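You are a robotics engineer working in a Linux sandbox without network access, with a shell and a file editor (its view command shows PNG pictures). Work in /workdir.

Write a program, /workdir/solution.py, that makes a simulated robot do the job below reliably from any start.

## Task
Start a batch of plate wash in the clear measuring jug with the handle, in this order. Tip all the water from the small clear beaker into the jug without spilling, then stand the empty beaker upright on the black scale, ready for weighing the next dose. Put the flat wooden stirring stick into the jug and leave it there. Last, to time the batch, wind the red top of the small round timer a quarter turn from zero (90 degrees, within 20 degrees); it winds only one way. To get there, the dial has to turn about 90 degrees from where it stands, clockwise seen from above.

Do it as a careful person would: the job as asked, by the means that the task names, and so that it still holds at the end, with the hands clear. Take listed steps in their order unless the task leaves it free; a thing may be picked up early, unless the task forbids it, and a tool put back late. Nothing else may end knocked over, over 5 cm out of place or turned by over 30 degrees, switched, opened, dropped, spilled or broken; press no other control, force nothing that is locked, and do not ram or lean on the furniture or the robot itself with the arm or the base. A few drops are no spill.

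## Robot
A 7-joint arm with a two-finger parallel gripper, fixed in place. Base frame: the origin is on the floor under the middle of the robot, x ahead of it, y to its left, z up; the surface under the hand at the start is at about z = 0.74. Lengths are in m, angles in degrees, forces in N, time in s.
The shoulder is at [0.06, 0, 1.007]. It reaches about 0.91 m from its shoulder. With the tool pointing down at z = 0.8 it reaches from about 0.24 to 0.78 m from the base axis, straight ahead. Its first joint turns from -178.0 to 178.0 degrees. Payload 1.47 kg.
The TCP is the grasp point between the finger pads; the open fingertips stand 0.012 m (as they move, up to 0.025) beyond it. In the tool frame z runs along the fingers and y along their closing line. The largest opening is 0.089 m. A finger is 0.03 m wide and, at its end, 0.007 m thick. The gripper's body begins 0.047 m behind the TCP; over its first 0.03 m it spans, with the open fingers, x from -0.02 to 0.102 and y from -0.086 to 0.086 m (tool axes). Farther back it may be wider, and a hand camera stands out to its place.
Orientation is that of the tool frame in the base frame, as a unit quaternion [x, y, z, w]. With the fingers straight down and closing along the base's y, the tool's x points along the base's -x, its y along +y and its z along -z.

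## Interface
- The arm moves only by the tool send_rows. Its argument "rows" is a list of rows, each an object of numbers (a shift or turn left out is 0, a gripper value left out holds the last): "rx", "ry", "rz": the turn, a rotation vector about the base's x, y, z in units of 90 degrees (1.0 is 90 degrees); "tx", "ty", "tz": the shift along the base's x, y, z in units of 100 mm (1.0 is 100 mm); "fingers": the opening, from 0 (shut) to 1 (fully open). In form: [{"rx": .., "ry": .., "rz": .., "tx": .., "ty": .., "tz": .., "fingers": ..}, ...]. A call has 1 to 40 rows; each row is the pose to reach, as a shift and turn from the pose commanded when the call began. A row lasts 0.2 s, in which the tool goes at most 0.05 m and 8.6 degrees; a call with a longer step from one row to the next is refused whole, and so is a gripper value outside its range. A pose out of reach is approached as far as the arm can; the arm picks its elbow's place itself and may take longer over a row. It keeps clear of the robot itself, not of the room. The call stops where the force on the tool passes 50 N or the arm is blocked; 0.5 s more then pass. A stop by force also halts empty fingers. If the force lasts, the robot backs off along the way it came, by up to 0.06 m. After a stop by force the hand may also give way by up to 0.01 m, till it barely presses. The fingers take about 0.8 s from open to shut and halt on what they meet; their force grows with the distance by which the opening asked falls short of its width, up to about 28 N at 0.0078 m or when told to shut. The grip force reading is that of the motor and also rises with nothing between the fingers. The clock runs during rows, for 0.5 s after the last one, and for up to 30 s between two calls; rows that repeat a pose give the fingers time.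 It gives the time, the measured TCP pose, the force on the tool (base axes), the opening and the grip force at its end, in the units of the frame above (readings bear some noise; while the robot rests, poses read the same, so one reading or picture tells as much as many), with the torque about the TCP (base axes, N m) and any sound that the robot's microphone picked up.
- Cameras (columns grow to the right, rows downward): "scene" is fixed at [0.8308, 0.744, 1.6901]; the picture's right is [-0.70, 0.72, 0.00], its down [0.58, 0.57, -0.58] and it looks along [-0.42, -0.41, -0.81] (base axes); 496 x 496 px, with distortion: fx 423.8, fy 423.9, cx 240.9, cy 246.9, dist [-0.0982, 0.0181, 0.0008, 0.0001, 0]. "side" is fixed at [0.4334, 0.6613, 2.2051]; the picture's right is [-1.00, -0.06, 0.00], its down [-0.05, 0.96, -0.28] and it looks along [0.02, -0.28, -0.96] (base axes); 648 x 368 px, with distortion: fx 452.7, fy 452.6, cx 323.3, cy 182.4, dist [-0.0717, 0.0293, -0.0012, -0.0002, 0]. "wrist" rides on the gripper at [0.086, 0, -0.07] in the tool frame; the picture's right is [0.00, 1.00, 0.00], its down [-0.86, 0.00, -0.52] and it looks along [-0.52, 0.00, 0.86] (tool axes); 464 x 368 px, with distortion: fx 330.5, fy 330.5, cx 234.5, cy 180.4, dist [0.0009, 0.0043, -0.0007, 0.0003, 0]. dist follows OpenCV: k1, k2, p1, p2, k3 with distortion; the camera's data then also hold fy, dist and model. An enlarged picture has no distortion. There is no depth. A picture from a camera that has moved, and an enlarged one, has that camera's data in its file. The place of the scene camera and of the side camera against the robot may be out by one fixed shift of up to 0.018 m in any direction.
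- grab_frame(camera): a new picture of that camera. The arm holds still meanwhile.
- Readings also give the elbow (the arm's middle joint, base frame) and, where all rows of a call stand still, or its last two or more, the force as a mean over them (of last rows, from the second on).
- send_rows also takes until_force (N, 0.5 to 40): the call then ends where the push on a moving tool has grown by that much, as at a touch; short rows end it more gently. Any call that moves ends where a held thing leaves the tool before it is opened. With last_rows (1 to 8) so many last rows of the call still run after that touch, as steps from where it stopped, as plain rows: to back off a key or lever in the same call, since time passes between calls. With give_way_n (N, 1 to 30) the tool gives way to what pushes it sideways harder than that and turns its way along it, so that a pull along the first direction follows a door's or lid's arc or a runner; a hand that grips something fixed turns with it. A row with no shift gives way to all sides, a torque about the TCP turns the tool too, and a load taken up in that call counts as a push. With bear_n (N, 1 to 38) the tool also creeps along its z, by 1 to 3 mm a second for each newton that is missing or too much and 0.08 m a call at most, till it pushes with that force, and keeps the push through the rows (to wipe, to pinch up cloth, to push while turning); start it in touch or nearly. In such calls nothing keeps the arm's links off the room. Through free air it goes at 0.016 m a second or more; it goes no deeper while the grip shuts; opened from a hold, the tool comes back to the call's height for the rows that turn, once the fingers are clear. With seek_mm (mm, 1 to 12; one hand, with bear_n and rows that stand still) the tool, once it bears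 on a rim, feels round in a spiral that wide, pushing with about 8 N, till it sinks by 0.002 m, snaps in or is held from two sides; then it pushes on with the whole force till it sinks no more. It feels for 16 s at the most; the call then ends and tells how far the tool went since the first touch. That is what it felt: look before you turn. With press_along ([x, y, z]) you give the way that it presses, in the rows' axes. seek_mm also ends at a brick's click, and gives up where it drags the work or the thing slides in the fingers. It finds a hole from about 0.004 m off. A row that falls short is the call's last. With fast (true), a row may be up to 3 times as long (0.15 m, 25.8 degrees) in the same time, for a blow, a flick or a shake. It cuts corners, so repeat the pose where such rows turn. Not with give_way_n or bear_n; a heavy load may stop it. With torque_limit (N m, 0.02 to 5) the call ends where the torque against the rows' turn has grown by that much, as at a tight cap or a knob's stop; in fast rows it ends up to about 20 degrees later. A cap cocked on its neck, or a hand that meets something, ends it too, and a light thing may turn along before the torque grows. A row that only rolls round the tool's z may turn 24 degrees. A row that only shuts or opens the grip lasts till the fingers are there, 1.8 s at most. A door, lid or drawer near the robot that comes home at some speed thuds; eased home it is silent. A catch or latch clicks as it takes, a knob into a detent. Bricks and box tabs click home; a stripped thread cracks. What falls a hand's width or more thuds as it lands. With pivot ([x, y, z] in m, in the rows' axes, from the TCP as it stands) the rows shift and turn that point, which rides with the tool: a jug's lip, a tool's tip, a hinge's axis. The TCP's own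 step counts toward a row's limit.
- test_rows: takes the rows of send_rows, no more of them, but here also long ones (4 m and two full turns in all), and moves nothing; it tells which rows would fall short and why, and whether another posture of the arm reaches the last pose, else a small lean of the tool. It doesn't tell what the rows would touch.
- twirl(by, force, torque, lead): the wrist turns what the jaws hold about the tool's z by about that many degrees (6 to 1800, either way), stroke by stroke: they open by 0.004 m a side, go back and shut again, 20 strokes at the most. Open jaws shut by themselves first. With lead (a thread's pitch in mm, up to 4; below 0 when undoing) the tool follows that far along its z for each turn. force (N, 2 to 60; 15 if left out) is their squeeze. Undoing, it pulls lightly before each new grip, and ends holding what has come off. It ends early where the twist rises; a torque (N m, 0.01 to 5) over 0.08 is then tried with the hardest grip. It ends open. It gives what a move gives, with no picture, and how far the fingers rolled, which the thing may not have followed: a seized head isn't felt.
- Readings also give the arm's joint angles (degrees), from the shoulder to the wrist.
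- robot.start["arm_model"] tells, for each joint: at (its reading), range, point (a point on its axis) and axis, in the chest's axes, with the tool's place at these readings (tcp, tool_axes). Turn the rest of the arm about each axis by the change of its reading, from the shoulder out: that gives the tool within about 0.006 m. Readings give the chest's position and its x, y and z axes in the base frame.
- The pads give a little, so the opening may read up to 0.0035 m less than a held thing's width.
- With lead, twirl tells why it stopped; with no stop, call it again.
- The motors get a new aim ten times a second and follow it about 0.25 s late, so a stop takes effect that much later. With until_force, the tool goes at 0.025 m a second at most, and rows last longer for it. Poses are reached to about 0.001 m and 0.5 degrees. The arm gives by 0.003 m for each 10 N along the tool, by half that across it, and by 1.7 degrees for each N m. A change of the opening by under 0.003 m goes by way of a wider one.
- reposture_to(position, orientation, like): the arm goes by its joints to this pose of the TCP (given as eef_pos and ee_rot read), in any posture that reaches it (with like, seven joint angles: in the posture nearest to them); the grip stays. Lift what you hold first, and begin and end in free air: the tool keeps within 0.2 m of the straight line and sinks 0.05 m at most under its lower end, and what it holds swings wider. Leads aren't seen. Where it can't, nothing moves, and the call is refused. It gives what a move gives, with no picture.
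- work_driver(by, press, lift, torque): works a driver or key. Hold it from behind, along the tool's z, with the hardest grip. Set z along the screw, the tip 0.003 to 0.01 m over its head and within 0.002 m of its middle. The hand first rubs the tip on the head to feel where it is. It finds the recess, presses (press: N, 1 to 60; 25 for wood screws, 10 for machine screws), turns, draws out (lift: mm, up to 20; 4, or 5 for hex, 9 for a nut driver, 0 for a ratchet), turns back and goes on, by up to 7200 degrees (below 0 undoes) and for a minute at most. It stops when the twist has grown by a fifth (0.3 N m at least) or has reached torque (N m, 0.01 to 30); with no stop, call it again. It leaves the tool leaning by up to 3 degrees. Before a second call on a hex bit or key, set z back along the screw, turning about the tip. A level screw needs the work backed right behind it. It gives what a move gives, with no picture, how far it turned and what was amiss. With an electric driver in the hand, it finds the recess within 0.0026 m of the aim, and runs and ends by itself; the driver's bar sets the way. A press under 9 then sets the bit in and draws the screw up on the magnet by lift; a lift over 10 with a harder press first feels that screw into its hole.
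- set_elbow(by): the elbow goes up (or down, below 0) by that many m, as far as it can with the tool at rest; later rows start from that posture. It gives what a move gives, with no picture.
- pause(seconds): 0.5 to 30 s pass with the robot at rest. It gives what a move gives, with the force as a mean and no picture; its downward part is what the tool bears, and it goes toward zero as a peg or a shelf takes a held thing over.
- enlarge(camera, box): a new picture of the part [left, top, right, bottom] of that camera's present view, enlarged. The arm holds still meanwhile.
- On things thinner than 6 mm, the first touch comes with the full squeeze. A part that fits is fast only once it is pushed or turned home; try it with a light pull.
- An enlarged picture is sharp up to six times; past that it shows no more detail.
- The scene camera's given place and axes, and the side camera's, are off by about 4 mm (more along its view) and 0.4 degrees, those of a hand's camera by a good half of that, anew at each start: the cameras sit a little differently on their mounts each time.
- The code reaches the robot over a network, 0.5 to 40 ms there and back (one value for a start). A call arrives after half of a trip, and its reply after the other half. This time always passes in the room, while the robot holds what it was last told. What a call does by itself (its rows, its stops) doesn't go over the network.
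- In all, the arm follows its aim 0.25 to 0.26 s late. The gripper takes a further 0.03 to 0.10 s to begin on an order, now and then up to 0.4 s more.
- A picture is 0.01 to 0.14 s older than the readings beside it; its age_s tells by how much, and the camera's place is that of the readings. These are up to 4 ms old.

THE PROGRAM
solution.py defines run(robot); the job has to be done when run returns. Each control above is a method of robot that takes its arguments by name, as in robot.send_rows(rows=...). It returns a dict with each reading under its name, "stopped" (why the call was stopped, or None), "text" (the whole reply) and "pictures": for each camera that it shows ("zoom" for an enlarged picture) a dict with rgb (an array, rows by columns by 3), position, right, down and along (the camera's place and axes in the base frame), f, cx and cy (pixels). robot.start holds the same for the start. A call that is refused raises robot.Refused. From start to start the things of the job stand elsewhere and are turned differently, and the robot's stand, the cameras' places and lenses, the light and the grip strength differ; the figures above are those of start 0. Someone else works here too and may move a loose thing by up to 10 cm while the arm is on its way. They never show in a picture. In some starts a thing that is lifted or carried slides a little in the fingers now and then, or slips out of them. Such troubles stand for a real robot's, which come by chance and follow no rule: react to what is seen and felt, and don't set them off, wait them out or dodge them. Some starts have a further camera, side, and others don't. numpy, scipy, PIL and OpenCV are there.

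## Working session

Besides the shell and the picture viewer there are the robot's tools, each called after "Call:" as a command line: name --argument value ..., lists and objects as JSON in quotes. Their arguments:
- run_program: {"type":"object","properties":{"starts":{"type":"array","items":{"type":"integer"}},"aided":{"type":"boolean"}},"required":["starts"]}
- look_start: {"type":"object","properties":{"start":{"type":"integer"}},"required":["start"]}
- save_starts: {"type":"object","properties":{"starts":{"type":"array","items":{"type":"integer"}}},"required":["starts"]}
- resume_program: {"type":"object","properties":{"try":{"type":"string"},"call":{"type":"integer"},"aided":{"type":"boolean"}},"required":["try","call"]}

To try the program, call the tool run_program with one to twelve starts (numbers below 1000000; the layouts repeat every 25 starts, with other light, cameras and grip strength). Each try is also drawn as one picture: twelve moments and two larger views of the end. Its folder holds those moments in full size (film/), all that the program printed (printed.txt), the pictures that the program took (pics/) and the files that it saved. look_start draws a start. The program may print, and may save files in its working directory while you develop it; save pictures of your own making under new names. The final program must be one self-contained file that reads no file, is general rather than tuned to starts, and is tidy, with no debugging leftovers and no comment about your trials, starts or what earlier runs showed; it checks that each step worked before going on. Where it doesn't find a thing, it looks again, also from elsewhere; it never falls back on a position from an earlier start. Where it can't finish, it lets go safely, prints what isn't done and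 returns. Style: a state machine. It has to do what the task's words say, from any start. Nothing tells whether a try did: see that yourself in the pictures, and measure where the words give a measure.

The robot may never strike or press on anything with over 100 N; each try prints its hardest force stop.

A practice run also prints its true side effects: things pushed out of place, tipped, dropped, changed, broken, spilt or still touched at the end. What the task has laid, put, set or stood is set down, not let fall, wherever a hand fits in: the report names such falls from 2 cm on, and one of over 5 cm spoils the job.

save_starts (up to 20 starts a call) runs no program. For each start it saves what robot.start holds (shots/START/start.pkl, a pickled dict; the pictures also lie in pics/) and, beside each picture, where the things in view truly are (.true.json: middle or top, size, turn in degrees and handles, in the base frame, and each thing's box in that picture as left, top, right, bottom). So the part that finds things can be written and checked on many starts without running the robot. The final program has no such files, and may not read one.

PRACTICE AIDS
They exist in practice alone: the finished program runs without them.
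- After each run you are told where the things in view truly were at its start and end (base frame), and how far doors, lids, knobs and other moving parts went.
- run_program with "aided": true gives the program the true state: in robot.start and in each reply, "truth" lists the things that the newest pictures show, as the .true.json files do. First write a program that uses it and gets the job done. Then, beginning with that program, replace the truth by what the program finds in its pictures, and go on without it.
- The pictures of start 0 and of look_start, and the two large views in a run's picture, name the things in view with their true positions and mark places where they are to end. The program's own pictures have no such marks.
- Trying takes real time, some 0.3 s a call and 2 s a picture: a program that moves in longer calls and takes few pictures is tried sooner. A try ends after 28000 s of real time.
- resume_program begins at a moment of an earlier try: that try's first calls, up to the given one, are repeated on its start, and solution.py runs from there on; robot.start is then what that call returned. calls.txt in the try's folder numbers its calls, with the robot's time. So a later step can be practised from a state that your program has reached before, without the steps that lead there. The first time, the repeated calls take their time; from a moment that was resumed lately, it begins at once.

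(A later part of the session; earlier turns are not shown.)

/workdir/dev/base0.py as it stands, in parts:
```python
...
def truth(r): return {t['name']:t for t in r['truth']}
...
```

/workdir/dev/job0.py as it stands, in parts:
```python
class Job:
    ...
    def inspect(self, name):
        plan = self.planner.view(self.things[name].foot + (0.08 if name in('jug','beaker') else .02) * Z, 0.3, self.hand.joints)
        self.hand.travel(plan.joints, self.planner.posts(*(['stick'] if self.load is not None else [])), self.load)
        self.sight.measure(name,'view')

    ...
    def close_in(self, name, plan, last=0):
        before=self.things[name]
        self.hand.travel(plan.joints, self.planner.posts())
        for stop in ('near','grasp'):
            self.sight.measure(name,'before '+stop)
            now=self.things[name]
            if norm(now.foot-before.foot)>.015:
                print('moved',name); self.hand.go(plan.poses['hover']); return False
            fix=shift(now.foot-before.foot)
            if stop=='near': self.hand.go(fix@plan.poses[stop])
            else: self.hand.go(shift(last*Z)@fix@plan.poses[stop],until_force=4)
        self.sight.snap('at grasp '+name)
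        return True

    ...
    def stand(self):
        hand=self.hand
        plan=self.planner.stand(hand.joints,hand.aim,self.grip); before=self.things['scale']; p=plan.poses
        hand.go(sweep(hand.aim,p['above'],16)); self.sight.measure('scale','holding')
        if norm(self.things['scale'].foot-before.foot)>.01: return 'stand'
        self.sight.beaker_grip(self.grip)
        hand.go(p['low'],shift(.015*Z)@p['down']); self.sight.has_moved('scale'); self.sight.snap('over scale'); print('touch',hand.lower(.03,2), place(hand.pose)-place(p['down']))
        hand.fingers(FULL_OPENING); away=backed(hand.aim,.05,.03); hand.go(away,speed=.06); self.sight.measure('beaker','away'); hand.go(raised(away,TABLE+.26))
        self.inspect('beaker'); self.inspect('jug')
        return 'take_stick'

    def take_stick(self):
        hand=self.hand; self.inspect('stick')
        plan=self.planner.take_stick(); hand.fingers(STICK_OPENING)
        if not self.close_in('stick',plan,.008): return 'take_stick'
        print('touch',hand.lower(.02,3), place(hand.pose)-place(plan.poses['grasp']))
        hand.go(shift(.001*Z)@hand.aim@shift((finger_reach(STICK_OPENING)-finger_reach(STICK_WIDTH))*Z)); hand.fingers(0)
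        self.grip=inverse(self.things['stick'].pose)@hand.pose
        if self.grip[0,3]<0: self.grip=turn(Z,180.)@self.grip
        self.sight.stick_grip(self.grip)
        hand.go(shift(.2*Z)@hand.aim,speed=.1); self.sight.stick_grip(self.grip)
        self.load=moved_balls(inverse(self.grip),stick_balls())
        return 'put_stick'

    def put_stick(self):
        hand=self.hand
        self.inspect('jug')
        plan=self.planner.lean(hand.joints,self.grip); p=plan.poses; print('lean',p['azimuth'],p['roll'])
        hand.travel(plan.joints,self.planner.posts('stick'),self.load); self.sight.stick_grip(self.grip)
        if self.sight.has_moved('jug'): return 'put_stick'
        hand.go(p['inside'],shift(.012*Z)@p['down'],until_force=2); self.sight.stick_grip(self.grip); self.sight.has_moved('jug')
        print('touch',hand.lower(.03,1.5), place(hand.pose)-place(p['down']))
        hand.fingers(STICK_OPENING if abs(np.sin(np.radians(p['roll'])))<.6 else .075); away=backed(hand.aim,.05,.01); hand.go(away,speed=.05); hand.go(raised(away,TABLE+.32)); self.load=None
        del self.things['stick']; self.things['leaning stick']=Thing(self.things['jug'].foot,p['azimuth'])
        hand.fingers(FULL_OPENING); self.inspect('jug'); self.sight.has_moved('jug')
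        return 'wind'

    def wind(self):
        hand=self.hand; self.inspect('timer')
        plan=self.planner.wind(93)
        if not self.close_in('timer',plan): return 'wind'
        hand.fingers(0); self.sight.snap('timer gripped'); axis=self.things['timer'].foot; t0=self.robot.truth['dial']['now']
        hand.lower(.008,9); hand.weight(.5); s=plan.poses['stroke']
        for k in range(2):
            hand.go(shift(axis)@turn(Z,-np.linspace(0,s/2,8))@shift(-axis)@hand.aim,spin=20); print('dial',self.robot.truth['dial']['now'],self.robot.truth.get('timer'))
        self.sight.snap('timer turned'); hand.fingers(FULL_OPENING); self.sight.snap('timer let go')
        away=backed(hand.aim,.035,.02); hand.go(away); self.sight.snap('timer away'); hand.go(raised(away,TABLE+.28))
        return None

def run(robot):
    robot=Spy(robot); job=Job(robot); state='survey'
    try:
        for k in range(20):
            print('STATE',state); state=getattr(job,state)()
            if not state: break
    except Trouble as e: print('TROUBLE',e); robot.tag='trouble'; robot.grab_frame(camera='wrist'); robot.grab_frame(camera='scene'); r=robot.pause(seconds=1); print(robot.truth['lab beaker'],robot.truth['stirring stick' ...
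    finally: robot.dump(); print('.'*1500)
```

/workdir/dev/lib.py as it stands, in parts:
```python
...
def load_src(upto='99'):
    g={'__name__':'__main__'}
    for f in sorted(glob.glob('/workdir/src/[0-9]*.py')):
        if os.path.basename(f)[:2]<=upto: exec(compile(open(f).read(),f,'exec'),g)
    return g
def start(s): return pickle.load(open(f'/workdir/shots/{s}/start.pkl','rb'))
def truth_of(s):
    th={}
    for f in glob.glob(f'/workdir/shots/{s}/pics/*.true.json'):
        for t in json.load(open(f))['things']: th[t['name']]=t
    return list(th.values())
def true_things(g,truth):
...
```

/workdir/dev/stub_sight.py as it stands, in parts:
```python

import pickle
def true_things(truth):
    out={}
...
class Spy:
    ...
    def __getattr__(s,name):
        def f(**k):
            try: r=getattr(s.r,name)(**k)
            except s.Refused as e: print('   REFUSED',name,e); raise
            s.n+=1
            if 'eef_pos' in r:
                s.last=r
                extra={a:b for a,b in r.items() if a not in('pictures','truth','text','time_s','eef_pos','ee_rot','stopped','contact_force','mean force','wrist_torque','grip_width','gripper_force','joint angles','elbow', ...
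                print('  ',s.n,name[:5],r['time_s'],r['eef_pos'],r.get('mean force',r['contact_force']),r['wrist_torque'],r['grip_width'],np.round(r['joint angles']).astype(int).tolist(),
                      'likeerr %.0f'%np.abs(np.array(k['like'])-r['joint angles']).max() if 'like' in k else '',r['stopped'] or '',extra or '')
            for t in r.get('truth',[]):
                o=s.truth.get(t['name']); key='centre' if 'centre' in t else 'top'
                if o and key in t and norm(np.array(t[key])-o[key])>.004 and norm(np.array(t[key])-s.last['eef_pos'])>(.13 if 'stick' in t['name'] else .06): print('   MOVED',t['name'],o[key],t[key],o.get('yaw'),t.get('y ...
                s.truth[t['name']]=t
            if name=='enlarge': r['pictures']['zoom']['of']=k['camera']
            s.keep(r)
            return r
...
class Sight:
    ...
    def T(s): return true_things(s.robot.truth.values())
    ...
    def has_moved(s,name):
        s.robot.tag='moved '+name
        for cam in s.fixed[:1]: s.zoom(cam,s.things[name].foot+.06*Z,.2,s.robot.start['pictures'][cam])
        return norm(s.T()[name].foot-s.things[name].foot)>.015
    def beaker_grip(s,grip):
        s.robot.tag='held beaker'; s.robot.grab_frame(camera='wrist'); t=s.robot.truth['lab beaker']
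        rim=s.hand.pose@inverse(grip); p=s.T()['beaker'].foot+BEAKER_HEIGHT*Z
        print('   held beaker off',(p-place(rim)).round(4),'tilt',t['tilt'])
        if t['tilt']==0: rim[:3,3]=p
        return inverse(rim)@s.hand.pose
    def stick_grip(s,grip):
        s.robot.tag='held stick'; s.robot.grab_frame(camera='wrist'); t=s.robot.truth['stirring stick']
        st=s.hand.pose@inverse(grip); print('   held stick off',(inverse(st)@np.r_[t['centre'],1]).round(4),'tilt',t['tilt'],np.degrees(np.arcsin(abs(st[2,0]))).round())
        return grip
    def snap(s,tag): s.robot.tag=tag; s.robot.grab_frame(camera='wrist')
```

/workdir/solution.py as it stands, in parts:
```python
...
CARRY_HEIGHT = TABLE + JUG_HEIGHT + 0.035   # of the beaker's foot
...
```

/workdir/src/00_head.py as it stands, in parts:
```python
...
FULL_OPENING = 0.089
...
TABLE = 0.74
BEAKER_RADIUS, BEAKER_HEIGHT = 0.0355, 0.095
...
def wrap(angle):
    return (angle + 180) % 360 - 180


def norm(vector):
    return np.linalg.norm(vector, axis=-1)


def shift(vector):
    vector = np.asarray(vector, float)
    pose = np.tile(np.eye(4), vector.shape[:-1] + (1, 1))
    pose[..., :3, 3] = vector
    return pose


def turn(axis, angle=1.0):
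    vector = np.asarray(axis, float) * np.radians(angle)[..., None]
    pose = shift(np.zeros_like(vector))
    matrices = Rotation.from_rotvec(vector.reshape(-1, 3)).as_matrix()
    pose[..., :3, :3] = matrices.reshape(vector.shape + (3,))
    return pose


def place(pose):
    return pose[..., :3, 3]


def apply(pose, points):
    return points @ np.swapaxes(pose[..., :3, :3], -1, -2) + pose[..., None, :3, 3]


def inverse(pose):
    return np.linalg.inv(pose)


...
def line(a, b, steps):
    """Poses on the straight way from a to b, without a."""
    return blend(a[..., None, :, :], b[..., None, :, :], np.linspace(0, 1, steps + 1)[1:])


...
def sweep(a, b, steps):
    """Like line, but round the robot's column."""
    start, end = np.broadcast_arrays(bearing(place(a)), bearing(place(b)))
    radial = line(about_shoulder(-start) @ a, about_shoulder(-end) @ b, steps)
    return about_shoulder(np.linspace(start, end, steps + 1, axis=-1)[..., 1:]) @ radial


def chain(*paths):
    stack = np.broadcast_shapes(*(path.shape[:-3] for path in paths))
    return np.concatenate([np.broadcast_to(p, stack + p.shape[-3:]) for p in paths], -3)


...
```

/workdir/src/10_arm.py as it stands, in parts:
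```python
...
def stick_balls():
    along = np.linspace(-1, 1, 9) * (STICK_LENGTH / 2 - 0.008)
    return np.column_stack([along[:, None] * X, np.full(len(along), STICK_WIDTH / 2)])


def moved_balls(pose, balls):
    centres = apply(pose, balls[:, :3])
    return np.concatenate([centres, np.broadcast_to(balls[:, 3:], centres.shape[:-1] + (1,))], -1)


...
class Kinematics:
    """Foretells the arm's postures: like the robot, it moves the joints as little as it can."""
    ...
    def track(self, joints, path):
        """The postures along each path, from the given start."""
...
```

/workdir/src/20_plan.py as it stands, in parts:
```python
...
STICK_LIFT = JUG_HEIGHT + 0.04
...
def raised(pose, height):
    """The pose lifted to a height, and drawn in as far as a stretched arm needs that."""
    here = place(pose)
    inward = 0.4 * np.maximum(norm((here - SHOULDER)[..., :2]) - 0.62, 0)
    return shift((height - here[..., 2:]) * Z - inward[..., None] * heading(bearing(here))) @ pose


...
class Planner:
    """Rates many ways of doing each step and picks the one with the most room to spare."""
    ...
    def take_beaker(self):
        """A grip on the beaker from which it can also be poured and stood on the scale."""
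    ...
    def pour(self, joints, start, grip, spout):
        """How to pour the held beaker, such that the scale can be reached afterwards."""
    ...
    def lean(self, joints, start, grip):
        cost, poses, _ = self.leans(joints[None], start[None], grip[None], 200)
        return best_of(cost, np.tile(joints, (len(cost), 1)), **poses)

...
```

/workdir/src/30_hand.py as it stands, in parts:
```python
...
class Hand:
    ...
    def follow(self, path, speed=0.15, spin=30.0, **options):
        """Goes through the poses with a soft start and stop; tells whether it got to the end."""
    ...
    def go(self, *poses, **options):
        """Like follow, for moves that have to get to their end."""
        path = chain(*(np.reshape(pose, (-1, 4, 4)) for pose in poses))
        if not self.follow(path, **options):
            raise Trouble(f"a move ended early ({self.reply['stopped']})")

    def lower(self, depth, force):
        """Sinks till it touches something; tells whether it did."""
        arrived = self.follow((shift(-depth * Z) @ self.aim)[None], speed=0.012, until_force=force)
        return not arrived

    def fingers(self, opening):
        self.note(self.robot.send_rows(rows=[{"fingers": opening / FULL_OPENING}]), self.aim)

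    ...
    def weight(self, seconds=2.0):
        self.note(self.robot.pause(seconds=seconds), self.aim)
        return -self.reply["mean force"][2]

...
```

```bash
cd /workdir && python3 - <<'EOF'
p='dev/stub_sight.py'; s=open(p).read()
s=s.replace("import pickle\n","""import pickle, builtins
LOG=open('log.txt','w')
def print(*a,**k):
    builtins.print(*a,file=LOG,flush=True)
def event(*a): print('EVENT',*a); builtins.print(*a)
""",1)
s=s.replace("print('   MOVED',t['name'],o[key],t[key],o.get('yaw'),t.get('yaw'),t.get('tilt'))","event('MOVED',s.n,t['name'],o[key],t[key],o.get('yaw'),t.get('yaw'),t.get('tilt'))")
s=s.replace("""            if name=='enlarge':""","""            if 'eef_pos' in r and r['gripper_force']>8:
                nm='lab beaker' if r['grip_width']>.066 else 'stirring stick' if .015<r['grip_width']<.03 else None
                t=next((t for t in r.get('truth',[]) if t['name']==nm),None)
                if t: print('        in hand',(Rotation.from_quat(r['ee_rot']).inv().apply(np.array(t['centre'])-r['eef_pos'])*1000).round(0),t['tilt'])
            if name=='enlarge':""")
s=s.replace("""        if t['tilt']==0: rim[:3,3]=p
""","""        rim[:3,3]=p
""")
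open(p,'w').write(s)

p='dev/job0.py'; s=open(p).read()
a=s.index("        hand.go(shift(.2*Z)@hand.aim,speed=.1); self.sight.stick_grip"); b=s.index("        print('touch',hand.lower(.03,1.5)")
s=s[:a]+'''        hand.go(shift(STICK_LIFT*Z)@hand.aim,speed=.1); self.sight.stick_grip(self.grip)
        self.load=moved_balls(inverse(self.grip),stick_balls())
        return 'put_stick'

    def lost_stick(self):
        hand=self.hand; self.load=None; hand.weight(2.); self.sight.snap('lost stick'); self.robot.grab_frame(camera='scene'); t=self.robot.truth['stirring stick']; event('stick now',t)
        hand.fingers(FULL_OPENING); hand.go(raised(hand.aim,max(TABLE+.3,hand.aim[2,3])))
        self.things['stick']=self.sight.T()['stick']
        if t['tilt']<5 and t['centre'][2]>.7: return 'take_stick'
        del self.things['stick']; return 'wind'

    def put_stick(self):
        hand=self.hand
        self.things['jug']=self.sight.T()['jug']
        plan=self.planner.lean(hand.joints,hand.aim,self.grip); p=plan.poses; print('lean',p['azimuth'],p['roll'])
        hand.go(p['carry'][:9],speed=.12); self.sight.stick_grip(self.grip)
        hand.go(p['carry'][9:],speed=.12); self.sight.stick_grip(self.grip)
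        if self.sight.has_moved('jug'): return 'put_stick'
        hand.go(p['inside'],speed=.06); self.sight.stick_grip(self.grip); self.sight.has_moved('jug')
        hand.follow((shift(.012*Z)@p['down'])[None],until_force=2); self.sight.stick_grip(self.grip)
'''+s[b:]
s=s.replace("hand.go(p['low'],shift(.015*Z)@p['down']); self.sight.has_moved('scale'); self.sight.snap('over scale'); print('touch',hand.lower(.03,2)","hand.go(p['low'],shift(.03*Z)@p['down'],speed=.1); self.sight.has_moved('scale'); self.sight.snap('over scale'); print('touch',hand.lower(.06,2)")
s=s.replace("""            print('STATE',state); state=getattr(job,state)()
""","""            print('STATE',state)
            try: state=getattr(job,state)()
            except Trouble as e:
                if 'stick' in state and 'left the tool' in str(e): event('lost stick in',state,robot.n); state='lost_stick'
                else: raise
""")
s=s.replace("except Trouble as e: print('TROUBLE',e);","except Trouble as e: event('TROUBLE',state,robot.n,e);")
s=s.replace("; print('.'*1500)","")
s=s.replace("print('moved',name)","event('replan',name)")
s=s.replace("print('dial',self.robot.truth['dial']['now'],self.robot.truth.get('timer'))","event('dial',self.robot.truth['dial']['now'])")
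s=s.replace("        self.inspect('beaker'); self.inspect('jug')\n","        self.inspect('beaker'); self.inspect('jug'); self.sight.has_moved('jug')\n")
open(p,'w').write(s)
EOF
cat > dev/build0.sh <<'EOF'
cd /workdir; cat src/00_head.py src/10_arm.py src/20_plan.py src/30_hand.py dev/stub_sight.py dev/job0.py > solution.py; python3 -m py_compile solution.py; rm -rf __pycache__
EOF
sh dev/build0.sh
```

```text
(no output)
```

Call:
run_program --starts '[0,1,2,3,5,6]' --aided true

```text
start 0: the program ran to its end; ended at 156 s after 104 calls; force stops 0; side effects: none; picture: runs/008_start0/film.png
truly, at the start (base frame, m): lab beaker middle [0.588, 0.216, 0.787], turned 56.0 degrees; measuring jug middle [0.393, 0.672, 0.812], turned -179.0 degrees; bench scale pan top [0.718, 0.368, 0.758], turned -45.0 degrees; stirring stick middle [0.509, 0.358, 0.742], turned -136.0 degrees; dial middle [0.647, 0.005, 0.788], turned to 0.0 degrees (shut 0.0, open 355.0)
truly, at the end (base frame, m): lab beaker middle [0.719, 0.366, 0.805], turned 155.0 degrees; measuring jug middle [0.393, 0.671, 0.812], turned 180.0 degrees; bench scale pan top [0.718, 0.368, 0.758], turned -45.0 degrees; stirring stick middle [0.389, 0.652, 0.857], turned -137.0 degrees; dial middle [0.647, 0.005, 0.788], turned to 20.3 degrees (shut 0.0, open 355.0); timer middle [0.647, 0.005, 0.757], turned -51.0 degrees; bench scale tare button middle [0.683, 0.256, 0.759], slid to -0.0 (shut 0.0, open 0.002); bench scale middle [0.705, 0.356, 0.749], turned -45.0 degrees
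truly, parts that move: dial turns from 0 (shut) to 355 (open) degrees: 0 at the start, 0 to 20.7 on the way, 20.3 at the end; bench scale tare button slides from 0 (shut) to 2 (open) mm: -0 at the start, -0 to -0 on the way, -0 at the end; plate cleaner flip lid turns from 0 (shut) to 140 (open) degrees: 125 at the start, 125 to 125 on the way, 125 at the end
dial 10.8
dial 20.7

start 1: the program ran to its end; ended at 150 s after 104 calls; force stops 0; side effects: none; picture: runs/008_start1/film.png
truly, at the start (base frame, m): lab beaker middle [0.505, 0.009, 0.787], turned 110.0 degrees; measuring jug middle [0.723, 0.421, 0.812], turned -8.0 degrees; bench scale pan top [0.768, 0.02, 0.758], turned -90.0 degrees; stirring stick middle [0.493, 0.238, 0.742], turned 27.0 degrees; dial middle [0.744, -0.14, 0.788], turned to 0.0 degrees (shut 0.0, open 355.0)
truly, at the end (base frame, m): lab beaker middle [0.771, 0.02, 0.805], turned 145.0 degrees; measuring jug middle [0.723, 0.421, 0.812], turned -8.0 degrees; bench scale pan top [0.768, 0.02, 0.758], turned -90.0 degrees; stirring stick middle [0.731, 0.437, 0.848], turned 30.0 degrees; dial middle [0.744, -0.14, 0.788], turned to 34.2 degrees (shut 0.0, open 355.0); timer middle [0.744, -0.14, 0.757], turned -140.0 degrees; bench scale tare button middle [0.664, -0.035, 0.759], slid to -0.0 (shut 0.0, open 0.002); plate cleaner cap middle [0.97, -0.23, 0.971], turned -75.0 degrees; bench scale middle [0.75, 0.02, 0.749], turned -90.0 degrees; plate cleaner bottle middle [0.97, -0.23, 0.858], turned -75.0 degrees
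truly, parts that move: dial turns from 0 (shut) to 355 (open) degrees: 0 at the start, 0 to 34.7 on the way, 34.2 at the end; bench scale tare button slides from 0 (shut) to 2 (open) mm: -0 at the start, -0 to -0 on the way, -0 at the end
dial 18.6
dial 34.7

start 2: the program ran to its end; ended at 219 s after 153 calls; force stops 0; side effects: none; picture: runs/008_start2/film.png
truly, at the start (base frame, m): lab beaker middle [0.525, 0.022, 0.787], turned -14.0 degrees; measuring jug middle [0.803, 0.302, 0.812], turned -43.0 degrees; bench scale pan top [0.721, 0.0, 0.758], turned -90.0 degrees; stirring stick middle [0.419, 0.196, 0.742], turned 76.0 degrees; dial middle [0.439, -0.28, 0.788], turned to 0.0 degrees (shut 0.0, open 355.0)
truly, at the end (base frame, m): lab beaker middle [0.725, 0.003, 0.805], turned -109.0 degrees; measuring jug middle [0.803, 0.302, 0.812], turned -43.0 degrees; bench scale pan top [0.721, 0.0, 0.758], turned -90.0 degrees; stirring stick middle [0.563, 0.319, 0.742], turned 2.0 degrees; dial middle [0.439, -0.28, 0.788], turned to 15.3 degrees (shut 0.0, open 355.0); timer middle [0.439, -0.28, 0.757], turned 53.0 degrees; bench scale tare button middle [0.617, -0.055, 0.759], slid to -0.0 (shut 0.0, open 0.002)
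truly, parts that move: dial turns from 0 (shut) to 355 (open) degrees: 0 at the start, 0 to 15.8 on the way, 15.3 at the end; bench scale tare button slides from 0 (shut) to 2 (open) mm: -0 at the start, -0 to -0 on the way, -0 at the end; plate cleaner flip lid turns from 0 (shut) to 140 (open) degrees: 125 at the start, 125 to 125 on the way, 125 at the end
lost stick in take_stick 64
stick now {'name': 'stirring stick', 'centre': [0.42, 0.196, 0.742], 'size': [0.25, 0.022, 0.005], 'yaw': 76.0, 'tilt': 0, 'foot_top_z': [0.74, 0.745]}
lost stick in take_stick 83
stick now {'name': 'stirring stick', 'centre': [0.42, 0.197, 0.742], 'size': [0.25, 0.022, 0.005], 'yaw': 76.0, 'tilt': 0, 'foot_top_z': [0.74, 0.745]}
MOVED 104 stirring stick [0.421, 0.197, 0.927] [0.511, 0.239, 0.742] 76.0 75.0 0
lost stick in put_stick 104
stick now {'name': 'stirring stick', 'centre': [0.511, 0.239, 0.742], 'size': [0.25, 0.022, 0.005], 'yaw': 75.0, 'tilt': 0, 'foot_top_z': [0.74, 0.745]}
MOVED 127 stirring stick [0.645, 0.298, 0.987] [0.563, 0.319, 0.742] 73.0 2.0 180
lost stick in put_stick 127
stick now {'name': 'stirring stick', 'centre': [0.563, 0.319, 0.742], 'size': [0.25, 0.022, 0.005], 'yaw': 2.0, 'tilt': 180, 'foot_top_z': [0.74, 0.745]}
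dial 10.5
dial 15.8

start 3: the program ran to its end; ended at 33 s after 22 calls; force stops 0; side effects: none; picture: runs/008_start3/film.png
truly, at the start (base frame, m): lab beaker middle [0.824, 0.142, 0.787], turned 121.0 degrees; measuring jug middle [0.69, 0.325, 0.812], turned 15.0 degrees; bench scale pan top [0.844, -0.05, 0.758], turned -90.0 degrees; stirring stick middle [0.407, 0.068, 0.742], turned -116.0 degrees; dial middle [0.654, 0.083, 0.788], turned to 0.0 degrees (shut 0.0, open 355.0)
truly, at the end (base frame, m): lab beaker middle [0.824, 0.143, 0.787], turned 112.0 degrees; measuring jug middle [0.69, 0.325, 0.812], turned 15.0 degrees; bench scale pan top [0.844, -0.05, 0.758], turned -90.0 degrees; stirring stick middle [0.407, 0.068, 0.742], turned -116.0 degrees; dial middle [0.654, 0.083, 0.788], turned to 0.0 degrees (shut 0.0, open 355.0); timer middle [0.654, 0.083, 0.757], turned -138.0 degrees; bench scale middle [0.826, -0.05, 0.749], turned -90.0 degrees; bench scale tare button middle [0.74, -0.105, 0.759], slid to -0.0 (shut 0.0, open 0.002)
truly, parts that move: dial turns from 0 (shut) to 355 (open) degrees: 0 at the start, 0 to 0 on the way, 0 at the end; bench scale tare button slides from 0 (shut) to 2 (open) mm: -0 at the start, -0 to -0 on the way, -0 at the end
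TROUBLE take_beaker 19 a move ended early (stopped in row 10: the held thing left the tool; the commanded pose is now the measured one)

start 5: the program ran to its end; ended at 34 s after 23 calls; force stops 0; side effects: none; picture: runs/008_start5/film.png
truly, at the start (base frame, m): lab beaker middle [0.43, 0.008, 0.787], turned 98.0 degrees; measuring jug middle [0.603, 0.232, 0.812], turned -73.0 degrees; bench scale pan top [0.62, 0.0, 0.758], turned -90.0 degrees; stirring stick middle [0.408, 0.298, 0.742], turned 63.0 degrees; dial middle [0.373, -0.243, 0.788], turned to 0.0 degrees (shut 0.0, open 355.0)
truly, at the end (base frame, m): lab beaker middle [0.432, 0.01, 0.787], turned 106.0 degrees; measuring jug middle [0.603, 0.232, 0.812], turned -73.0 degrees; bench scale pan top [0.62, 0.0, 0.758], turned -90.0 degrees; stirring stick middle [0.408, 0.298, 0.742], turned 63.0 degrees; dial middle [0.373, -0.243, 0.788], turned to 0.0 degrees (shut 0.0, open 355.0); bench scale tare button middle [0.516, -0.055, 0.759], slid to -0.0 (shut 0.0, open 0.002); bench scale middle [0.602, 0.0, 0.749], turned -90.0 degrees; timer middle [0.373, -0.243, 0.757], turned -48.0 degrees
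truly, parts that move: dial turns from 0 (shut) to 355 (open) degrees: 0 at the start, 0 to 0 on the way, 0 at the end; bench scale tare button slides from 0 (shut) to 2 (open) mm: -0 at the start, -0 to -0 on the way, -0 at the end; plate cleaner flip lid turns from 0 (shut) to 140 (open) degrees: 125 at the start, 125 to 125 on the way, 125 at the end
TROUBLE take_beaker 20 a move ended early (stopped in row 9: the held thing left the tool; the commanded pose is now the measured one)

start 6: the program ran to its end; ended at 41 s after 28 calls; force stops 0; side effects: beaker is still touched; picture: runs/008_start6/film.png
truly, at the start (base frame, m): lab beaker middle [0.496, 0.231, 0.787], turned -165.0 degrees; measuring jug middle [0.728, 0.471, 0.812], turned 105.0 degrees; bench scale pan top [0.818, 0.123, 0.758], turned -90.0 degrees; stirring stick middle [0.498, 0.427, 0.742], turned 124.0 degrees; dial middle [0.645, -0.143, 0.788], turned to 0.0 degrees (shut 0.0, open 355.0)
truly, at the end (base frame, m): lab beaker middle [0.607, 0.486, 0.968], turned 127.0 degrees; measuring jug middle [0.728, 0.471, 0.812], turned 105.0 degrees; bench scale pan top [0.818, 0.123, 0.758], turned -90.0 degrees; stirring stick middle [0.498, 0.427, 0.742], turned 124.0 degrees; dial middle [0.645, -0.143, 0.788], turned to 0.0 degrees (shut 0.0, open 355.0)
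truly, parts that move: dial turns from 0 (shut) to 355 (open) degrees: 0 at the start, 0 to 0 on the way, 0 at the end; bench scale tare button slides from 0 (shut) to 2 (open) mm: -0 at the start, -0 to -0 on the way, -0 at the end; plate cleaner flip lid turns from 0 (shut) to 140 (open) degrees: 125 at the start, 125 to 125 on the way, 125 at the end
TROUBLE pour 25 a move ended early (None)
```

```bash
cd /workdir; for s in 3 5 6; do echo == $s; grep -A100 'STATE take_beaker' runs/008_start$s/log.txt | cut -c1-260; done
```

```text
== 3
STATE take_beaker
   11 repos 22.0 [0.7386, 0.1452, 0.9996] [-0.3, 0.3, 0.0] [-0.01, 0.01, -0.02] 0.0888 [17, 22, -1, 99, -62, 30, 83] likeerr 1  
   13 send_ 24.0 [0.7873, 0.1559, 0.8631] [-0.4, -0.3, 0.3] [-0.02, 0.02, 0.03] 0.0888 [20, 43, -7, 87, -72, 23, 98]   
   15 send_ 27.1 [0.8165, 0.1483, 0.8089] [-0.7, 0.3, -0.5] [-0.03, -0.05, -0.01] 0.0888 [19, 54, -8, 77, -73, 21, 99]   
   17 send_ 28.7 [0.8167, 0.1479, 0.809] [0.13, -0.11, 0.21] [0.03, -0.03, -0.01] 0.0692 [19, 54, -8, 77, -73, 21, 99]   
        in hand [-11.   1.  21.] 0
   held beaker off [0.001 0.002 0.   ] tilt 0
   19 send_ 31.1 [0.8165, 0.1468, 0.9145] [-0.4, 0.5, 1.7] [0.05, 0.17, -0.04] 0.0002 [16, 42, -3, 81, -64, 26, 86]  stopped in row 10: the held thing left the tool; the commanded pose is now the measured one {'stopped in row 10': 'the held thing left the tool
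EVENT TROUBLE take_beaker 19 a move ended early (stopped in row 10: the held thing left the tool; the commanded pose is now the measured one)
   22 pause 32.7 [0.8159, 0.1464, 0.9105] [-0.22, -0.03, 0.0] [-0.01, -0.04, -0.04] 0.0002 [16, 43, -3, 81, -64, 26, 85]   
{'name': 'lab beaker', 'centre': [0.824, 0.143, 0.787], 'size': [0.075, 0.071, 0.095], 'yaw': 112.0, 'tilt': 0, 'foot_top_z': [0.74, 0.835]} {'name': 'stirring stick', 'centre': [0.407, 0.068, 0.742], 'size': [0.25, 0.022, 0.005], 'yaw': -116.0, 'tilt': 0, 'fo
== 5
STATE take_beaker
   12 repos 23.3 [0.4286, 0.0478, 1.0001] [0.4, 1.4, -0.5] [0.0, -0.01, 0.01] 0.0889 [31, -4, 2, 124, -41, 91, 132] likeerr 2  
   14 send_ 25.3 [0.4287, 0.0482, 0.8649] [-0.3, -0.8, -0.3] [-0.02, 0.03, 0.0] 0.0889 [29, 9, 2, 131, -44, 75, 145]   
   16 send_ 28.4 [0.429, 0.0166, 0.8097] [-0.3, 0.6, -0.9] [-0.01, 0.0, 0.02] 0.0889 [27, 15, -1, 135, -49, 67, 150]   
   18 send_ 30.1 [0.4289, 0.0164, 0.8097] [0.07, 0.13, -0.02] [-0.03, -0.03, -0.01] 0.0698 [27, 15, -1, 135, -49, 67, 150]   
        in hand [-12.   0.  21.] 0
   held beaker off [-0.001 -0.     0.   ] tilt 0
   20 send_ 32.4 [0.4298, 0.0165, 0.9074] [0.2, 0.1, 1.0] [-0.01, -0.02, -0.04] 0.0001 [27, 1, 0, 134, -45, 77, 140]  stopped in row 9: the held thing left the tool; the commanded pose is now the measured one {'stopped in row 9': 'the held thing left the tool;
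EVENT TROUBLE take_beaker 20 a move ended early (stopped in row 9: the held thing left the tool; the commanded pose is now the measured one)
   23 pause 34.0 [0.4292, 0.016, 0.9062] [-0.09, 0.07, -0.1] [-0.03, 0.0, -0.03] 0.0001 [27, 1, 0, 134, -45, 77, 140]   
{'name': 'lab beaker', 'centre': [0.432, 0.01, 0.787], 'size': [0.075, 0.071, 0.095], 'yaw': 106.0, 'tilt': 0, 'foot_top_z': [0.74, 0.835]} {'name': 'stirring stick', 'centre': [0.408, 0.298, 0.742], 'size': [0.25, 0.022, 0.005], 'yaw': 63.0, 'tilt': 0, 'foot_
== 6
STATE take_beaker
   11 repos 19.8 [0.5987, 0.2062, 1.0842] [-0.1, -0.1, -0.8] [0.04, -0.03, 0.04] 0.0887 [11, -5, -1, 133, -52, -15, 24] likeerr 1  
   12 repos 21.6 [0.4821, 0.1906, 1.0005] [-1.6, 0.0, 0.3] [0.02, -0.06, 0.03] 0.0887 [-6, 14, -2, 124, -105, -63, 49] likeerr 2  
   14 send_ 23.6 [0.4805, 0.1917, 0.8588] [0.0, -0.6, 0.5] [0.01, 0.0, 0.02] 0.0887 [-10, 33, 2, 131, -92, -58, 20]   
   16 send_ 26.6 [0.4918, 0.225, 0.8095] [0.4, -0.3, 0.1] [-0.01, -0.02, -0.01] 0.0887 [-8, 42, 5, 128, -84, -55, 12]   
   18 send_ 28.3 [0.492, 0.2247, 0.8096] [0.29, 0.08, -0.15] [0.0, 0.06, 0.0] 0.0701 [-8, 42, 5, 128, -84, -55, 12]   
        in hand [-16.   2.  18.] 0
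   held beaker off [0. 0. 0.] tilt 0
   20 send_ 31.7 [0.4925, 0.2243, 0.9888] [-0.4, -0.7, -1.8] [-0.04, -0.02, -0.01] 0.0701 [-6, 16, 3, 122, -102, -58, 49]   
        in hand [-15.   1.  17.] 0
   21 pause 34.2 [0.4927, 0.2241, 0.9885] [0.19, -0.05, -2.07] [-0.04, 0.03, 0.02] 0.0701 [-6, 16, 3, 122, -102, -58, 49]   
        in hand [-15.   1.  17.] 0
STATE pour
   held beaker off [-0.0007  0.0006  0.0001] tilt 0
pour cost 0.6534323642635874
   23 send_ 38.6 [0.5714, 0.4851, 0.9902] [-0.7, -0.1, -2.1] [-0.02, 0.03, 0.01] 0.0701 [62, 55, -1, 51, 117, -54, -92]   
        in hand [-15.   2.  18.] 0
   25 send_ 39.8 [0.5996, 0.4865, 0.9894] [-0.2, 1.0, -3.3] [-0.01, -0.03, -0.01] 0.0701 [57, 67, 6, 27, 118, -59, -106]   {'out of reach, approached as far as the arm can': 'row 3 (row 3: the arm is stretched; short by 0.007 m and 0.0 degrees)'}
        in hand [-15.   1.  17.] 0
EVENT TROUBLE pour 25 a move ended early (None)
   28 pause 41.4 [0.5991, 0.4871, 0.9896] [0.13, -0.02, -2.11] [-0.02, -0.01, 0.06] 0.0701 [57, 67, 6, 27, 118, -59, -106]   
        in hand [-15.   2.  18.] 0
{'name': 'lab beaker', 'centre': [0.607, 0.486, 0.968], 'size': [0.075, 0.071, 0.095], 'yaw': 127.0, 'tilt': 0, 'foot_top_z': [0.92, 1.015]} {'name': 'stirring stick', 'centre': [0.498, 0.427, 0.742], 'size': [0.25, 0.022, 0.005], 'yaw': 124.0, 'tilt': 0, 'foo
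```

```bash
cd /workdir && grep -A200 'STATE take_beaker' runs/008_start2/log.txt | grep -v repos | sed 's/\[[-0-9, ]*\]  *\(.*\)$/\1/' | cut -c1-190 | head -150
```

```text
STATE take_beaker
   14 send_ 26.4 [0.5491, -0.0133, 0.8588] [0.6, 0.4, 0.5] [0.02, 0.0, 0.02] 0.0888 
   16 send_ 29.4 [0.5303, 0.0157, 0.8092] [0.8, 0.4, 0.6] [0.0, -0.02, 0.01] 0.0888 
   18 send_ 31.1 [0.5305, 0.0157, 0.8092] [0.23, 0.24, 0.09] [-0.02, 0.03, 0.01] 0.0682 
        in hand [-14.  -1.  18.] 0
   held beaker off [0. 0. 0.] tilt 0
   20 send_ 34.5 [0.5313, 0.0166, 0.9893] [0.3, 0.1, -2.0] [-0.03, -0.01, 0.0] 0.0682 
        in hand [-15.  -1.  18.] 0
   21 pause 37.0 [0.5312, 0.0166, 0.989] [0.15, -0.04, -2.23] [-0.03, -0.06, -0.01] 0.0682 
        in hand [-15.  -2.  19.] 0
STATE pour
   held beaker off [-0.0006  0.0002  0.0002] tilt 0
pour cost 0.5835972675528669
   23 send_ 41.2 [0.7587, 0.1425, 0.9886] [-0.1, 0.3, -1.8] [-0.01, 0.02, 0.0] 0.0682 
        in hand [-16.  -1.  19.] 2
   25 send_ 43.6 [0.8059, 0.2586, 0.9898] [-0.6, -0.9, -2.5] [0.02, 0.0, 0.01] 0.0682 
        in hand [-18.  -1.  20.] 3
   held beaker off [ 0.0004 -0.0004 -0.0068] tilt 3
   27 send_ 46.8 [0.8082, 0.2514, 0.9761] [-0.4, -0.8, -1.0] [0.05, 0.02, 0.02] 0.0682 
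        in hand [-17.  -1.  20.] 38
   30 send_ 52.0 [0.8038, 0.265, 0.9483] [0.0, 0.1, -1.8] [0.04, 0.02, -0.02] 0.0682 
        in hand [-17.  -2.  22.] 71
   31 send_ 57.1 [0.7958, 0.2898, 0.9527] [-0.5, 0.3, -0.9] [0.03, -0.01, 0.01] 0.0682 
        in hand [-17.  -1.  22.] 107
   32 pause 59.6 [0.7958, 0.2894, 0.9524] [-0.08, 0.01, -0.97] [0.03, 0.0, 0.01] 0.0682 
        in hand [-17.  -1.  22.] 107
weights 2.23 0.97
   33 send_ 64.3 [0.805, 0.2592, 0.9884] [0.0, -0.2, -0.3] [0.0, 0.03, 0.01] 0.0682 
        in hand [-16.  -1.  22.] 7
   held beaker off [ 0.0014  0.0021 -0.0104] tilt 7
STATE stand
   35 send_ 67.4 [0.6993, -0.0029, 0.9983] [0.7, -0.3, -0.6] [-0.02, -0.01, -0.06] 0.0682 
        in hand [-16.  -1.  22.] 7
   held beaker off [0.0001 0.0001 0.0001] tilt 7
   38 send_ 69.8 [0.7119, -0.003, 0.8673] [-0.6, 0.3, -1.4] [0.03, -0.02, -0.01] 0.0682 
        in hand [-17.  -2.  22.] 7
   41 send_ 73.9 [0.7119, -0.004, 0.8348] [0.1, -0.3, 1.1] [-0.02, 0.07, -0.01] 0.0682 stopped in row 17: the force on the tool changed by as much as was asked; the commanded pose now lies o
        in hand [-17.  -2.  22.] 7
touch True [-1.98993899e-04 -3.03722571e-05 -2.61356006e-03]
   42 send_ 74.8 [0.7119, -0.004, 0.8348] [0.03, 0.14, -0.03] [0.0, -0.01, -0.03] 0.0884 
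   43 send_ 76.9 [0.6727, -0.0219, 0.8894] [-0.3, 0.2, 0.4] [-0.01, 0.02, 0.0] 0.0884 
   45 send_ 78.7 [0.6733, -0.0235, 1.0011] [-1.0, 0.0, -0.3] [0.03, 0.02, -0.01] 0.0884 
STATE take_stick
   53 send_ 90.4 [0.3822, 0.2185, 0.9579] [0.04, 0.08, 0.18] [0.02, 0.0, -0.02] 0.0496 
   56 send_ 95.9 [0.4425, 0.2821, 0.8263] [0.9, -1.1, -0.1] [-0.02, -0.01, -0.03] 0.0496 
   58 send_ 98.6 [0.4396, 0.2817, 0.7721] [-0.7, 0.4, -0.4] [0.01, 0.0, 0.04] 0.0496 
   60 send_ 100.5 [0.441, 0.2816, 0.7631] [-0.9, 0.6, -0.1] [-0.02, 0.0, 0.01] 0.0496 stopped in row 7: the force on the tool changed by as much as was asked; the commanded pose now lies on 
touch True [ 0.00046895 -0.00075632 -0.00186362]
   61 send_ 101.7 [0.4417, 0.2829, 0.7673] [-0.4, 0.4, 0.3] [0.01, -0.01, 0.02] 0.0496 
   62 send_ 102.8 [0.4411, 0.2819, 0.7673] [-0.01, 0.04, -0.03] [0.02, -0.03, 0.01] 0.0222 
        in hand [-89.  -1.  24.] 0
   held stick off [0.    0.    0.003 1.   ] tilt 0 0.0
   64 send_ 105.0 [0.4415, 0.2844, 0.8729] [1.2, 0.3, 2.1] [-0.04, 0.07, 0.0] 0.0001 stopped in row 8: the held thing left the tool; the commanded pose is now the measured one {'stopped in r
EVENT lost stick in take_stick 64
STATE lost_stick
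   65 pause 107.5 [0.4399, 0.2834, 0.8694] [0.12, -0.04, -0.03] [0.0, -0.02, 0.01] 0.0001 
EVENT stick now {'name': 'stirring stick', 'centre': [0.42, 0.196, 0.742], 'size': [0.25, 0.022, 0.005], 'yaw': 76.0, 'tilt': 0, 'foot_top_z': [0.74, 0.745]}
   68 send_ 109.3 [0.4399, 0.2835, 0.8694] [0.08, -0.07, 0.02] [-0.03, -0.01, 0.0] 0.0887 
   69 send_ 111.4 [0.4393, 0.2827, 1.0359] [0.0, 0.2, -0.3] [-0.01, 0.01, -0.03] 0.0887 
STATE take_stick
   72 send_ 116.0 [0.4192, 0.1533, 0.9583] [-0.13, -0.07, 0.03] [0.01, -0.02, -0.03] 0.0503 
   75 send_ 120.0 [0.4409, 0.2822, 0.8253] [-1.0, -0.1, 0.7] [-0.01, -0.01, 0.01] 0.0503 
   77 send_ 122.7 [0.4412, 0.2828, 0.7734] [0.7, 0.2, -0.6] [-0.02, 0.02, -0.01] 0.0503 
   79 send_ 124.7 [0.4422, 0.2832, 0.7629] [0.7, 0.2, 1.3] [0.04, 0.02, -0.01] 0.0503 stopped in row 7: the force on the tool changed by as much as was asked; the commanded pose now lies on 
touch True [ 0.00066895  0.00084368 -0.00206362]
   80 send_ 125.8 [0.4418, 0.2822, 0.7669] [0.3, 0.8, 0.0] [-0.03, 0.0, -0.01] 0.0503 
   81 send_ 126.9 [0.4417, 0.282, 0.7667] [0.02, -0.1, 0.36] [-0.01, -0.03, 0.0] 0.0219 
        in hand [-89.  -0.  24.] 0
   held stick off [0.    0.    0.003 1.   ] tilt 0 0.0
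   83 send_ 129.4 [0.4448, 0.2839, 0.899] [-1.1, -0.6, 1.6] [0.01, 0.04, 0.01] 0.0002 stopped in row 10: the held thing left the tool; the commanded pose is now the measured one {'stopped in
EVENT lost stick in take_stick 83
STATE lost_stick
   84 pause 131.9 [0.4439, 0.2835, 0.8962] [0.06, -0.14, 0.03] [-0.03, -0.01, -0.06] 0.0002 
EVENT stick now {'name': 'stirring stick', 'centre': [0.42, 0.197, 0.742], 'size': [0.25, 0.022, 0.005], 'yaw': 76.0, 'tilt': 0, 'foot_top_z': [0.74, 0.745]}
   87 send_ 133.5 [0.4439, 0.2835, 0.8962] [0.0, -0.18, 0.15] [-0.03, 0.0, -0.01] 0.0887 
   88 send_ 135.4 [0.4428, 0.2828, 1.0364] [0.7, 0.3, -0.6] [0.0, 0.03, 0.03] 0.0887 
STATE take_stick
   91 send_ 139.9 [0.4192, 0.1542, 0.9581] [-0.05, 0.1, 0.14] [0.01, 0.0, 0.02] 0.0494 
   94 send_ 144.0 [0.4413, 0.283, 0.8248] [-0.4, 1.0, 0.2] [-0.02, 0.02, 0.02] 0.0494 
   96 send_ 146.6 [0.4414, 0.2838, 0.7735] [-0.1, 0.8, 0.1] [0.0, 0.01, 0.0] 0.0494 
   98 send_ 148.7 [0.4425, 0.2833, 0.7628] [-1.0, 0.3, 0.4] [-0.03, -0.04, 0.01] 0.0494 stopped in row 8: the force on the tool changed by as much as was asked; the commanded pose now lies o
touch True [ 9.68951292e-04 -5.63196386e-05 -2.16362433e-03]
   99 send_ 149.8 [0.4419, 0.2833, 0.7658] [0.6, 0.0, 0.2] [0.03, -0.02, 0.01] 0.0494 
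   100 send_ 150.9 [0.442, 0.2834, 0.7659] [0.05, 0.0, -0.17] [0.0, 0.03, 0.0] 0.022 
        in hand [-89.  -1.  23.] 0
   held stick off [ 0.    -0.     0.003  1.   ] tilt 0 0.0
   102 send_ 153.9 [0.4423, 0.284, 0.9501] [0.3, 0.4, -0.4] [0.02, -0.03, -0.05] 0.022 
        in hand [-90.   0.  23.] 0
   held stick off [-4.0e-04 -8.0e-04  2.8e-03  1.0e+00] tilt 0 0.0
STATE put_stick
lean 82.93518374422086 330.0
   104 send_ 156.8 [0.5971, 0.3426, 1.0483] [0.2, 0.3, -0.5] [0.03, -0.02, -0.02] 0.0 stopped in row 11: the held thing left the tool; the commanded pose is now the measured one {'heard': 't
EVENT MOVED 104 stirring stick [0.421, 0.197, 0.927] [0.511, 0.239, 0.742] 76.0 75.0 0
EVENT lost stick in put_stick 104
STATE lost_stick
   105 pause 159.3 [0.597, 0.3421, 1.0475] [-0.08, -0.12, 0.09] [0.0, 0.0, -0.02] 0.0 
EVENT stick now {'name': 'stirring stick', 'centre': [0.511, 0.239, 0.742], 'size': [0.25, 0.022, 0.005], 'yaw': 75.0, 'tilt': 0, 'foot_top_z': [0.74, 0.745]}
   108 send_ 160.9 [0.597, 0.3422, 1.0475] [0.08, 0.2, 0.13] [0.01, 0.05, 0.0] 0.0884 
   109 send_ 162.1 [0.5916, 0.3383, 1.0467] [0.6, 0.5, 0.1] [0.02, -0.01, 0.01] 0.0884 
STATE take_stick
   112 send_ 166.6 [0.473, 0.2188, 0.9577] [-0.15, 0.14, 0.04] [-0.02, -0.02, 0.0] 0.0496 
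   115 send_ 170.6 [0.5342, 0.3241, 0.8245] [-0.5, 0.4, 0.1] [-0.03, 0.01, 0.03] 0.0496 
   117 send_ 173.3 [0.5345, 0.3245, 0.7721] [0.3, 0.1, 0.1] [-0.01, 0.03, 0.01] 0.0496 
   119 send_ 175.2 [0.5339, 0.3249, 0.7631] [-0.6, -0.4, 0.3] [0.01, -0.03, 0.0] 0.0496 stopped in row 7: the force on the tool changed by as much as was asked; the commanded pose now lies o
touch True [-1.34895014e-04 -6.73985397e-05 -1.86362433e-03]
   120 send_ 176.4 [0.5329, 0.325, 0.7668] [0.3, 0.6, 0.3] [-0.02, -0.01, 0.0] 0.0496 
   121 send_ 177.5 [0.5338, 0.3248, 0.7669] [-0.04, 0.1, 0.01] [-0.01, 0.01, -0.01] 0.022 
        in hand [-89.   0.  24.] 0
   held stick off [ 0.    -0.     0.003  1.   ] tilt 0 0.0
   123 send_ 180.4 [0.5338, 0.3249, 0.9521] [0.5, -0.5, -0.8] [-0.02, -0.01, 0.02] 0.022 
        in hand [-89.   0.  25.] 0
   held stick off [-1.0e-04 -0.0e+00  1.8e-03  1.0e+00] tilt 0 0.0
STATE put_stick
lean 82.93518374422086 330.0
   125 send_ 183.0 [0.6589, 0.361, 1.0531] [0.2, -0.1, -0.5] [-0.02, -0.01, 0.0] 0.022 
        in hand [-89.   1.  25.] 32
   held stick off [-2.0e-04 -5.0e-04  2.3e-03  1.0e+00] tilt 32 31.0
   127 send_ 184.9 [0.738, 0.3751, 1.098] [0.5, -0.2, -0.7] [0.05, 0.02, 0.07] 0.0 stopped in row 7: the held thing left the tool; the commanded pose is now the measured one {'stopped in row
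EVENT MOVED 127 stirring stick [0.645, 0.298, 0.987] [0.563, 0.319, 0.742] 73.0 2.0 180
EVENT lost stick in put_stick 127
STATE lost_stick
   128 pause 187.4 [0.7365, 0.3774, 1.0997] [-0.04, -0.06, 0.0] [0.0, 0.03, -0.04] 0.0 
EVENT stick now {'name': 'stirring stick', 'centre': [0.563, 0.319, 0.742], 'size': [0.25, 0.022, 0.005], 'yaw': 2.0, 'tilt': 180, 'foot_top_z': [0.74, 0.745]}
   131 send_ 189.0 [0.7365, 0.3774, 1.0997] [0.01, 0.08, 0.15] [0.0, 0.0, 0.0] 0.0885 
   132 send_ 190.6 [0.6823, 0.3471, 1.0995] [-1.4, 0.9, -0.1] [-0.01, 0.0, 0.03] 0.0885 
STATE wind
   138 send_ 200.6 [0.4378, -0.2805, 0.8525] [0.2, -0.2, 0.0] [0.01, 0.05, 0.03] 0.0885 
   140 send_ 203.4 [0.4388, -0.2797, 0.7974] [0.6, -0.5, 0.3] [-0.01, 0.0, 0.01] 0.0885 
   142 send_ 205.1 [0.4389, -0.2796, 0.7977] [0.07, -0.04, 0.27] [-0.01, -0.04, -0.01] 0.0616 
   144 send_ 206.5 [0.439, -0.2797, 0.7977] [-0.6, 1.0, 0.7] [-0.03, -0.06, 0.04] 0.0616 stopped in row 4: the force on the tool changed by as much as was asked; the commanded pose now lies 
   145 pause 207.5 [0.4391, -0.2797, 0.7977] [-0.42, 0.37, 0.32] [0.0, 0.0, -0.02] 0.0616 
   146 send_ 210.8 [0.4387, -0.2806, 0.7975] [0.3, 0.1, 0.4] [0.0, 0.02, -0.01] 0.0616 
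EVENT dial 10.5
   147 send_ 214.2 [0.4388, -0.2798, 0.7984] [-0.5, 1.0, 0.3] [0.02, -0.04, -0.01] 0.0616 
EVENT dial 15.8
   149 send_ 215.3 [0.439, -0.2798, 0.7991] [0.1, 0.13, -0.34] [-0.01, -0.01, 0.0] 0.0887 
   151 send_ 216.7 [0.4383, -0.2806, 0.8541] [-0.5, -1.0, -0.2] [0.0, -0.01, -0.03] 0.0887 
   153 send_ 219.0 [0.4382, -0.2806, 1.0212] [-0.1, 0.1, 0.2] [-0.02, -0.02, 0.0] 0.0887 
```

```bash
cd /workdir && export OPENBLAS_NUM_THREADS=1; python3 - <<'EOF'
import sys; sys.path.insert(0,'dev')
from lib import *
g=load_src('20'); globals().update({k:v for k,v in g.items() if k!='__name__'})
np.set_printoptions(precision=1,suppress=True,linewidth=200)
st=start(6); print(st['arm_model']['range']); K=Kinematics(st); th=true_things(g,truth_of(6)); P=Planner(K,th)
p=P.take_beaker(); print(p.joints,p.cost)
G=p.poses['grasp']; L=shift((CARRY_HEIGHT-TABLE)*Z)@G
q=np.array([-6, 16, 3, 122, -102, -58, 49.]);
az=np.degrees(np.arctan2(G[1,2],G[0,2])); grip=inverse(shift(th['beaker'].foot+BEAKER_HEIGHT*Z)@turn(Z,az))@G
sp=wrap(th['beaker'].yaw+180-az); pp=P.pour(q,L,grip,sp); pour=pp.poses['pour']; print(pp.cost,place(pour[0])*1000)
print(K.track(q,chain(sweep(L,pour[0],16),pour[1:]))[0][::2])
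z=pour[0,:3,2]*[1,1,0]; look=shift(-.125*z/norm(z))@pour[0]
print(K.track(q,chain(sweep(L,look,32),line(look,pour[0],8)))[0][::2])
EOF
cat runs/008_start6/calls.txt | tail -8 | cut -c1-400
```

```text
[[-175.0, 175.0], [-116.0, 118.0], [-175.0, 175.0], [-3.0, 181.0], [-175.0, 175.0], [-95.0, 178.0], [-175.0, 175.0]]
[  -7.6   13.8    0.   123.4 -105.4  -62.4   49.1] 0.9309897147766666
0.6481877100792942 [693.8 496.2 989. ]
[[  -6.    16.     3.   122.  -102.   -58.    49. ]
 [  -3.1   15.1    5.3  123.7  -93.   -49.1   49.6]
 [   0.3   14.5    7.9  125.1  -80.6  -39.3   47.2]
 [   6.3   14.7    9.7  126.6  -60.3  -29.9   37.3]
 [  23.    16.2    3.   126.1  -27.2  -24.    17.9]
 [  49.3   22.1  -14.9  118.8    5.1  -19.9    2.6]
 [  72.8   34.9  -37.3  106.2   27.4  -11.7    0.3]
 [  84.7   54.1  -57.7   91.3   37.5    3.6   12.8]
 [  83.2   70.3  -71.2   72.7   37.    22.    32.4]
 [  79.3   62.7  -61.2   73.1   44.2   21.2   29.4]
 [  73.3   55.3  -50.4   73.2   52.6   21.5   24.5]
 [  64.9   50.2  -37.9   73.4   64.    21.9   17. ]
 [  55.4   47.5  -26.6   73.2   77.6   25.3    8.5]
 [  46.8   46.6  -19.    73.    89.8   32.6    3.4]
 [  39.2   47.2  -13.7   73.    99.6   41.8    2.5]
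 [  32.3   49.7   -8.9   72.6  107.8   51.4    3.8]]
[[  -6.    16.     3.   122.  -102.   -58.    49. ]
 [  -4.7   14.5    4.2  124.8  -97.4  -53.8   48.6]
 [  -3.3   12.8    5.5  127.3  -91.8  -49.2   47.8]
 [  -1.7   11.2    6.9  129.9  -85.1  -44.5   46.1]
 [   0.3    9.8    8.4  132.4  -76.8  -39.9   43.2]
 [   2.9    8.6    9.9  134.9  -66.2  -35.4   38.2]
 [   7.     7.7   11.   137.2  -52.1  -31.5   30.5]
 [  13.4    7.3   11.1  138.9  -33.5  -28.5   19.4]
 [  22.9    8.     9.4  138.7  -11.1  -26.7    5.5]
 [  34.8    9.9    5.5  135.8   12.3  -26.2   -9.1]
 [  47.1   13.2   -0.3  130.1   33.9  -26.3  -22.5]
 [  58.4   17.7   -7.   122.3   53.5  -26.5  -34.9]
 [  67.7   23.4  -13.6  112.3   73.4  -26.7  -48.4]
 [  71.1   29.9  -15.8   99.7   93.8  -29.   -64.4]
 [  68.3   36.2  -11.5   86.6  106.   -35.6  -75.8]
 [  65.4   43.7   -6.9   72.1  112.9  -43.6  -83.4]
 [  62.9   54.2   -2.2   52.   117.5  -53.4  -91.5]
 [  57.2   65.3    6.4   30.2  116.5  -58.1 -103.5]
 [  49.    69.    31.4   28.    94.1  -63.2 -104. ]
 [  46.2   70.2   35.1   28.    90.1  -62.7 -105. ]
 [  44.1   70.8   34.9   28.    90.2  -61.4 -106. ]]
21 34.2 s pause
22 34.3 s grab_frame
23 38.6 s send_rows
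24 38.6 s grab_frame
25 39.8 s send_rows
26 39.8 s grab_frame
27 39.9 s grab_frame
28 41.4 s pause
```

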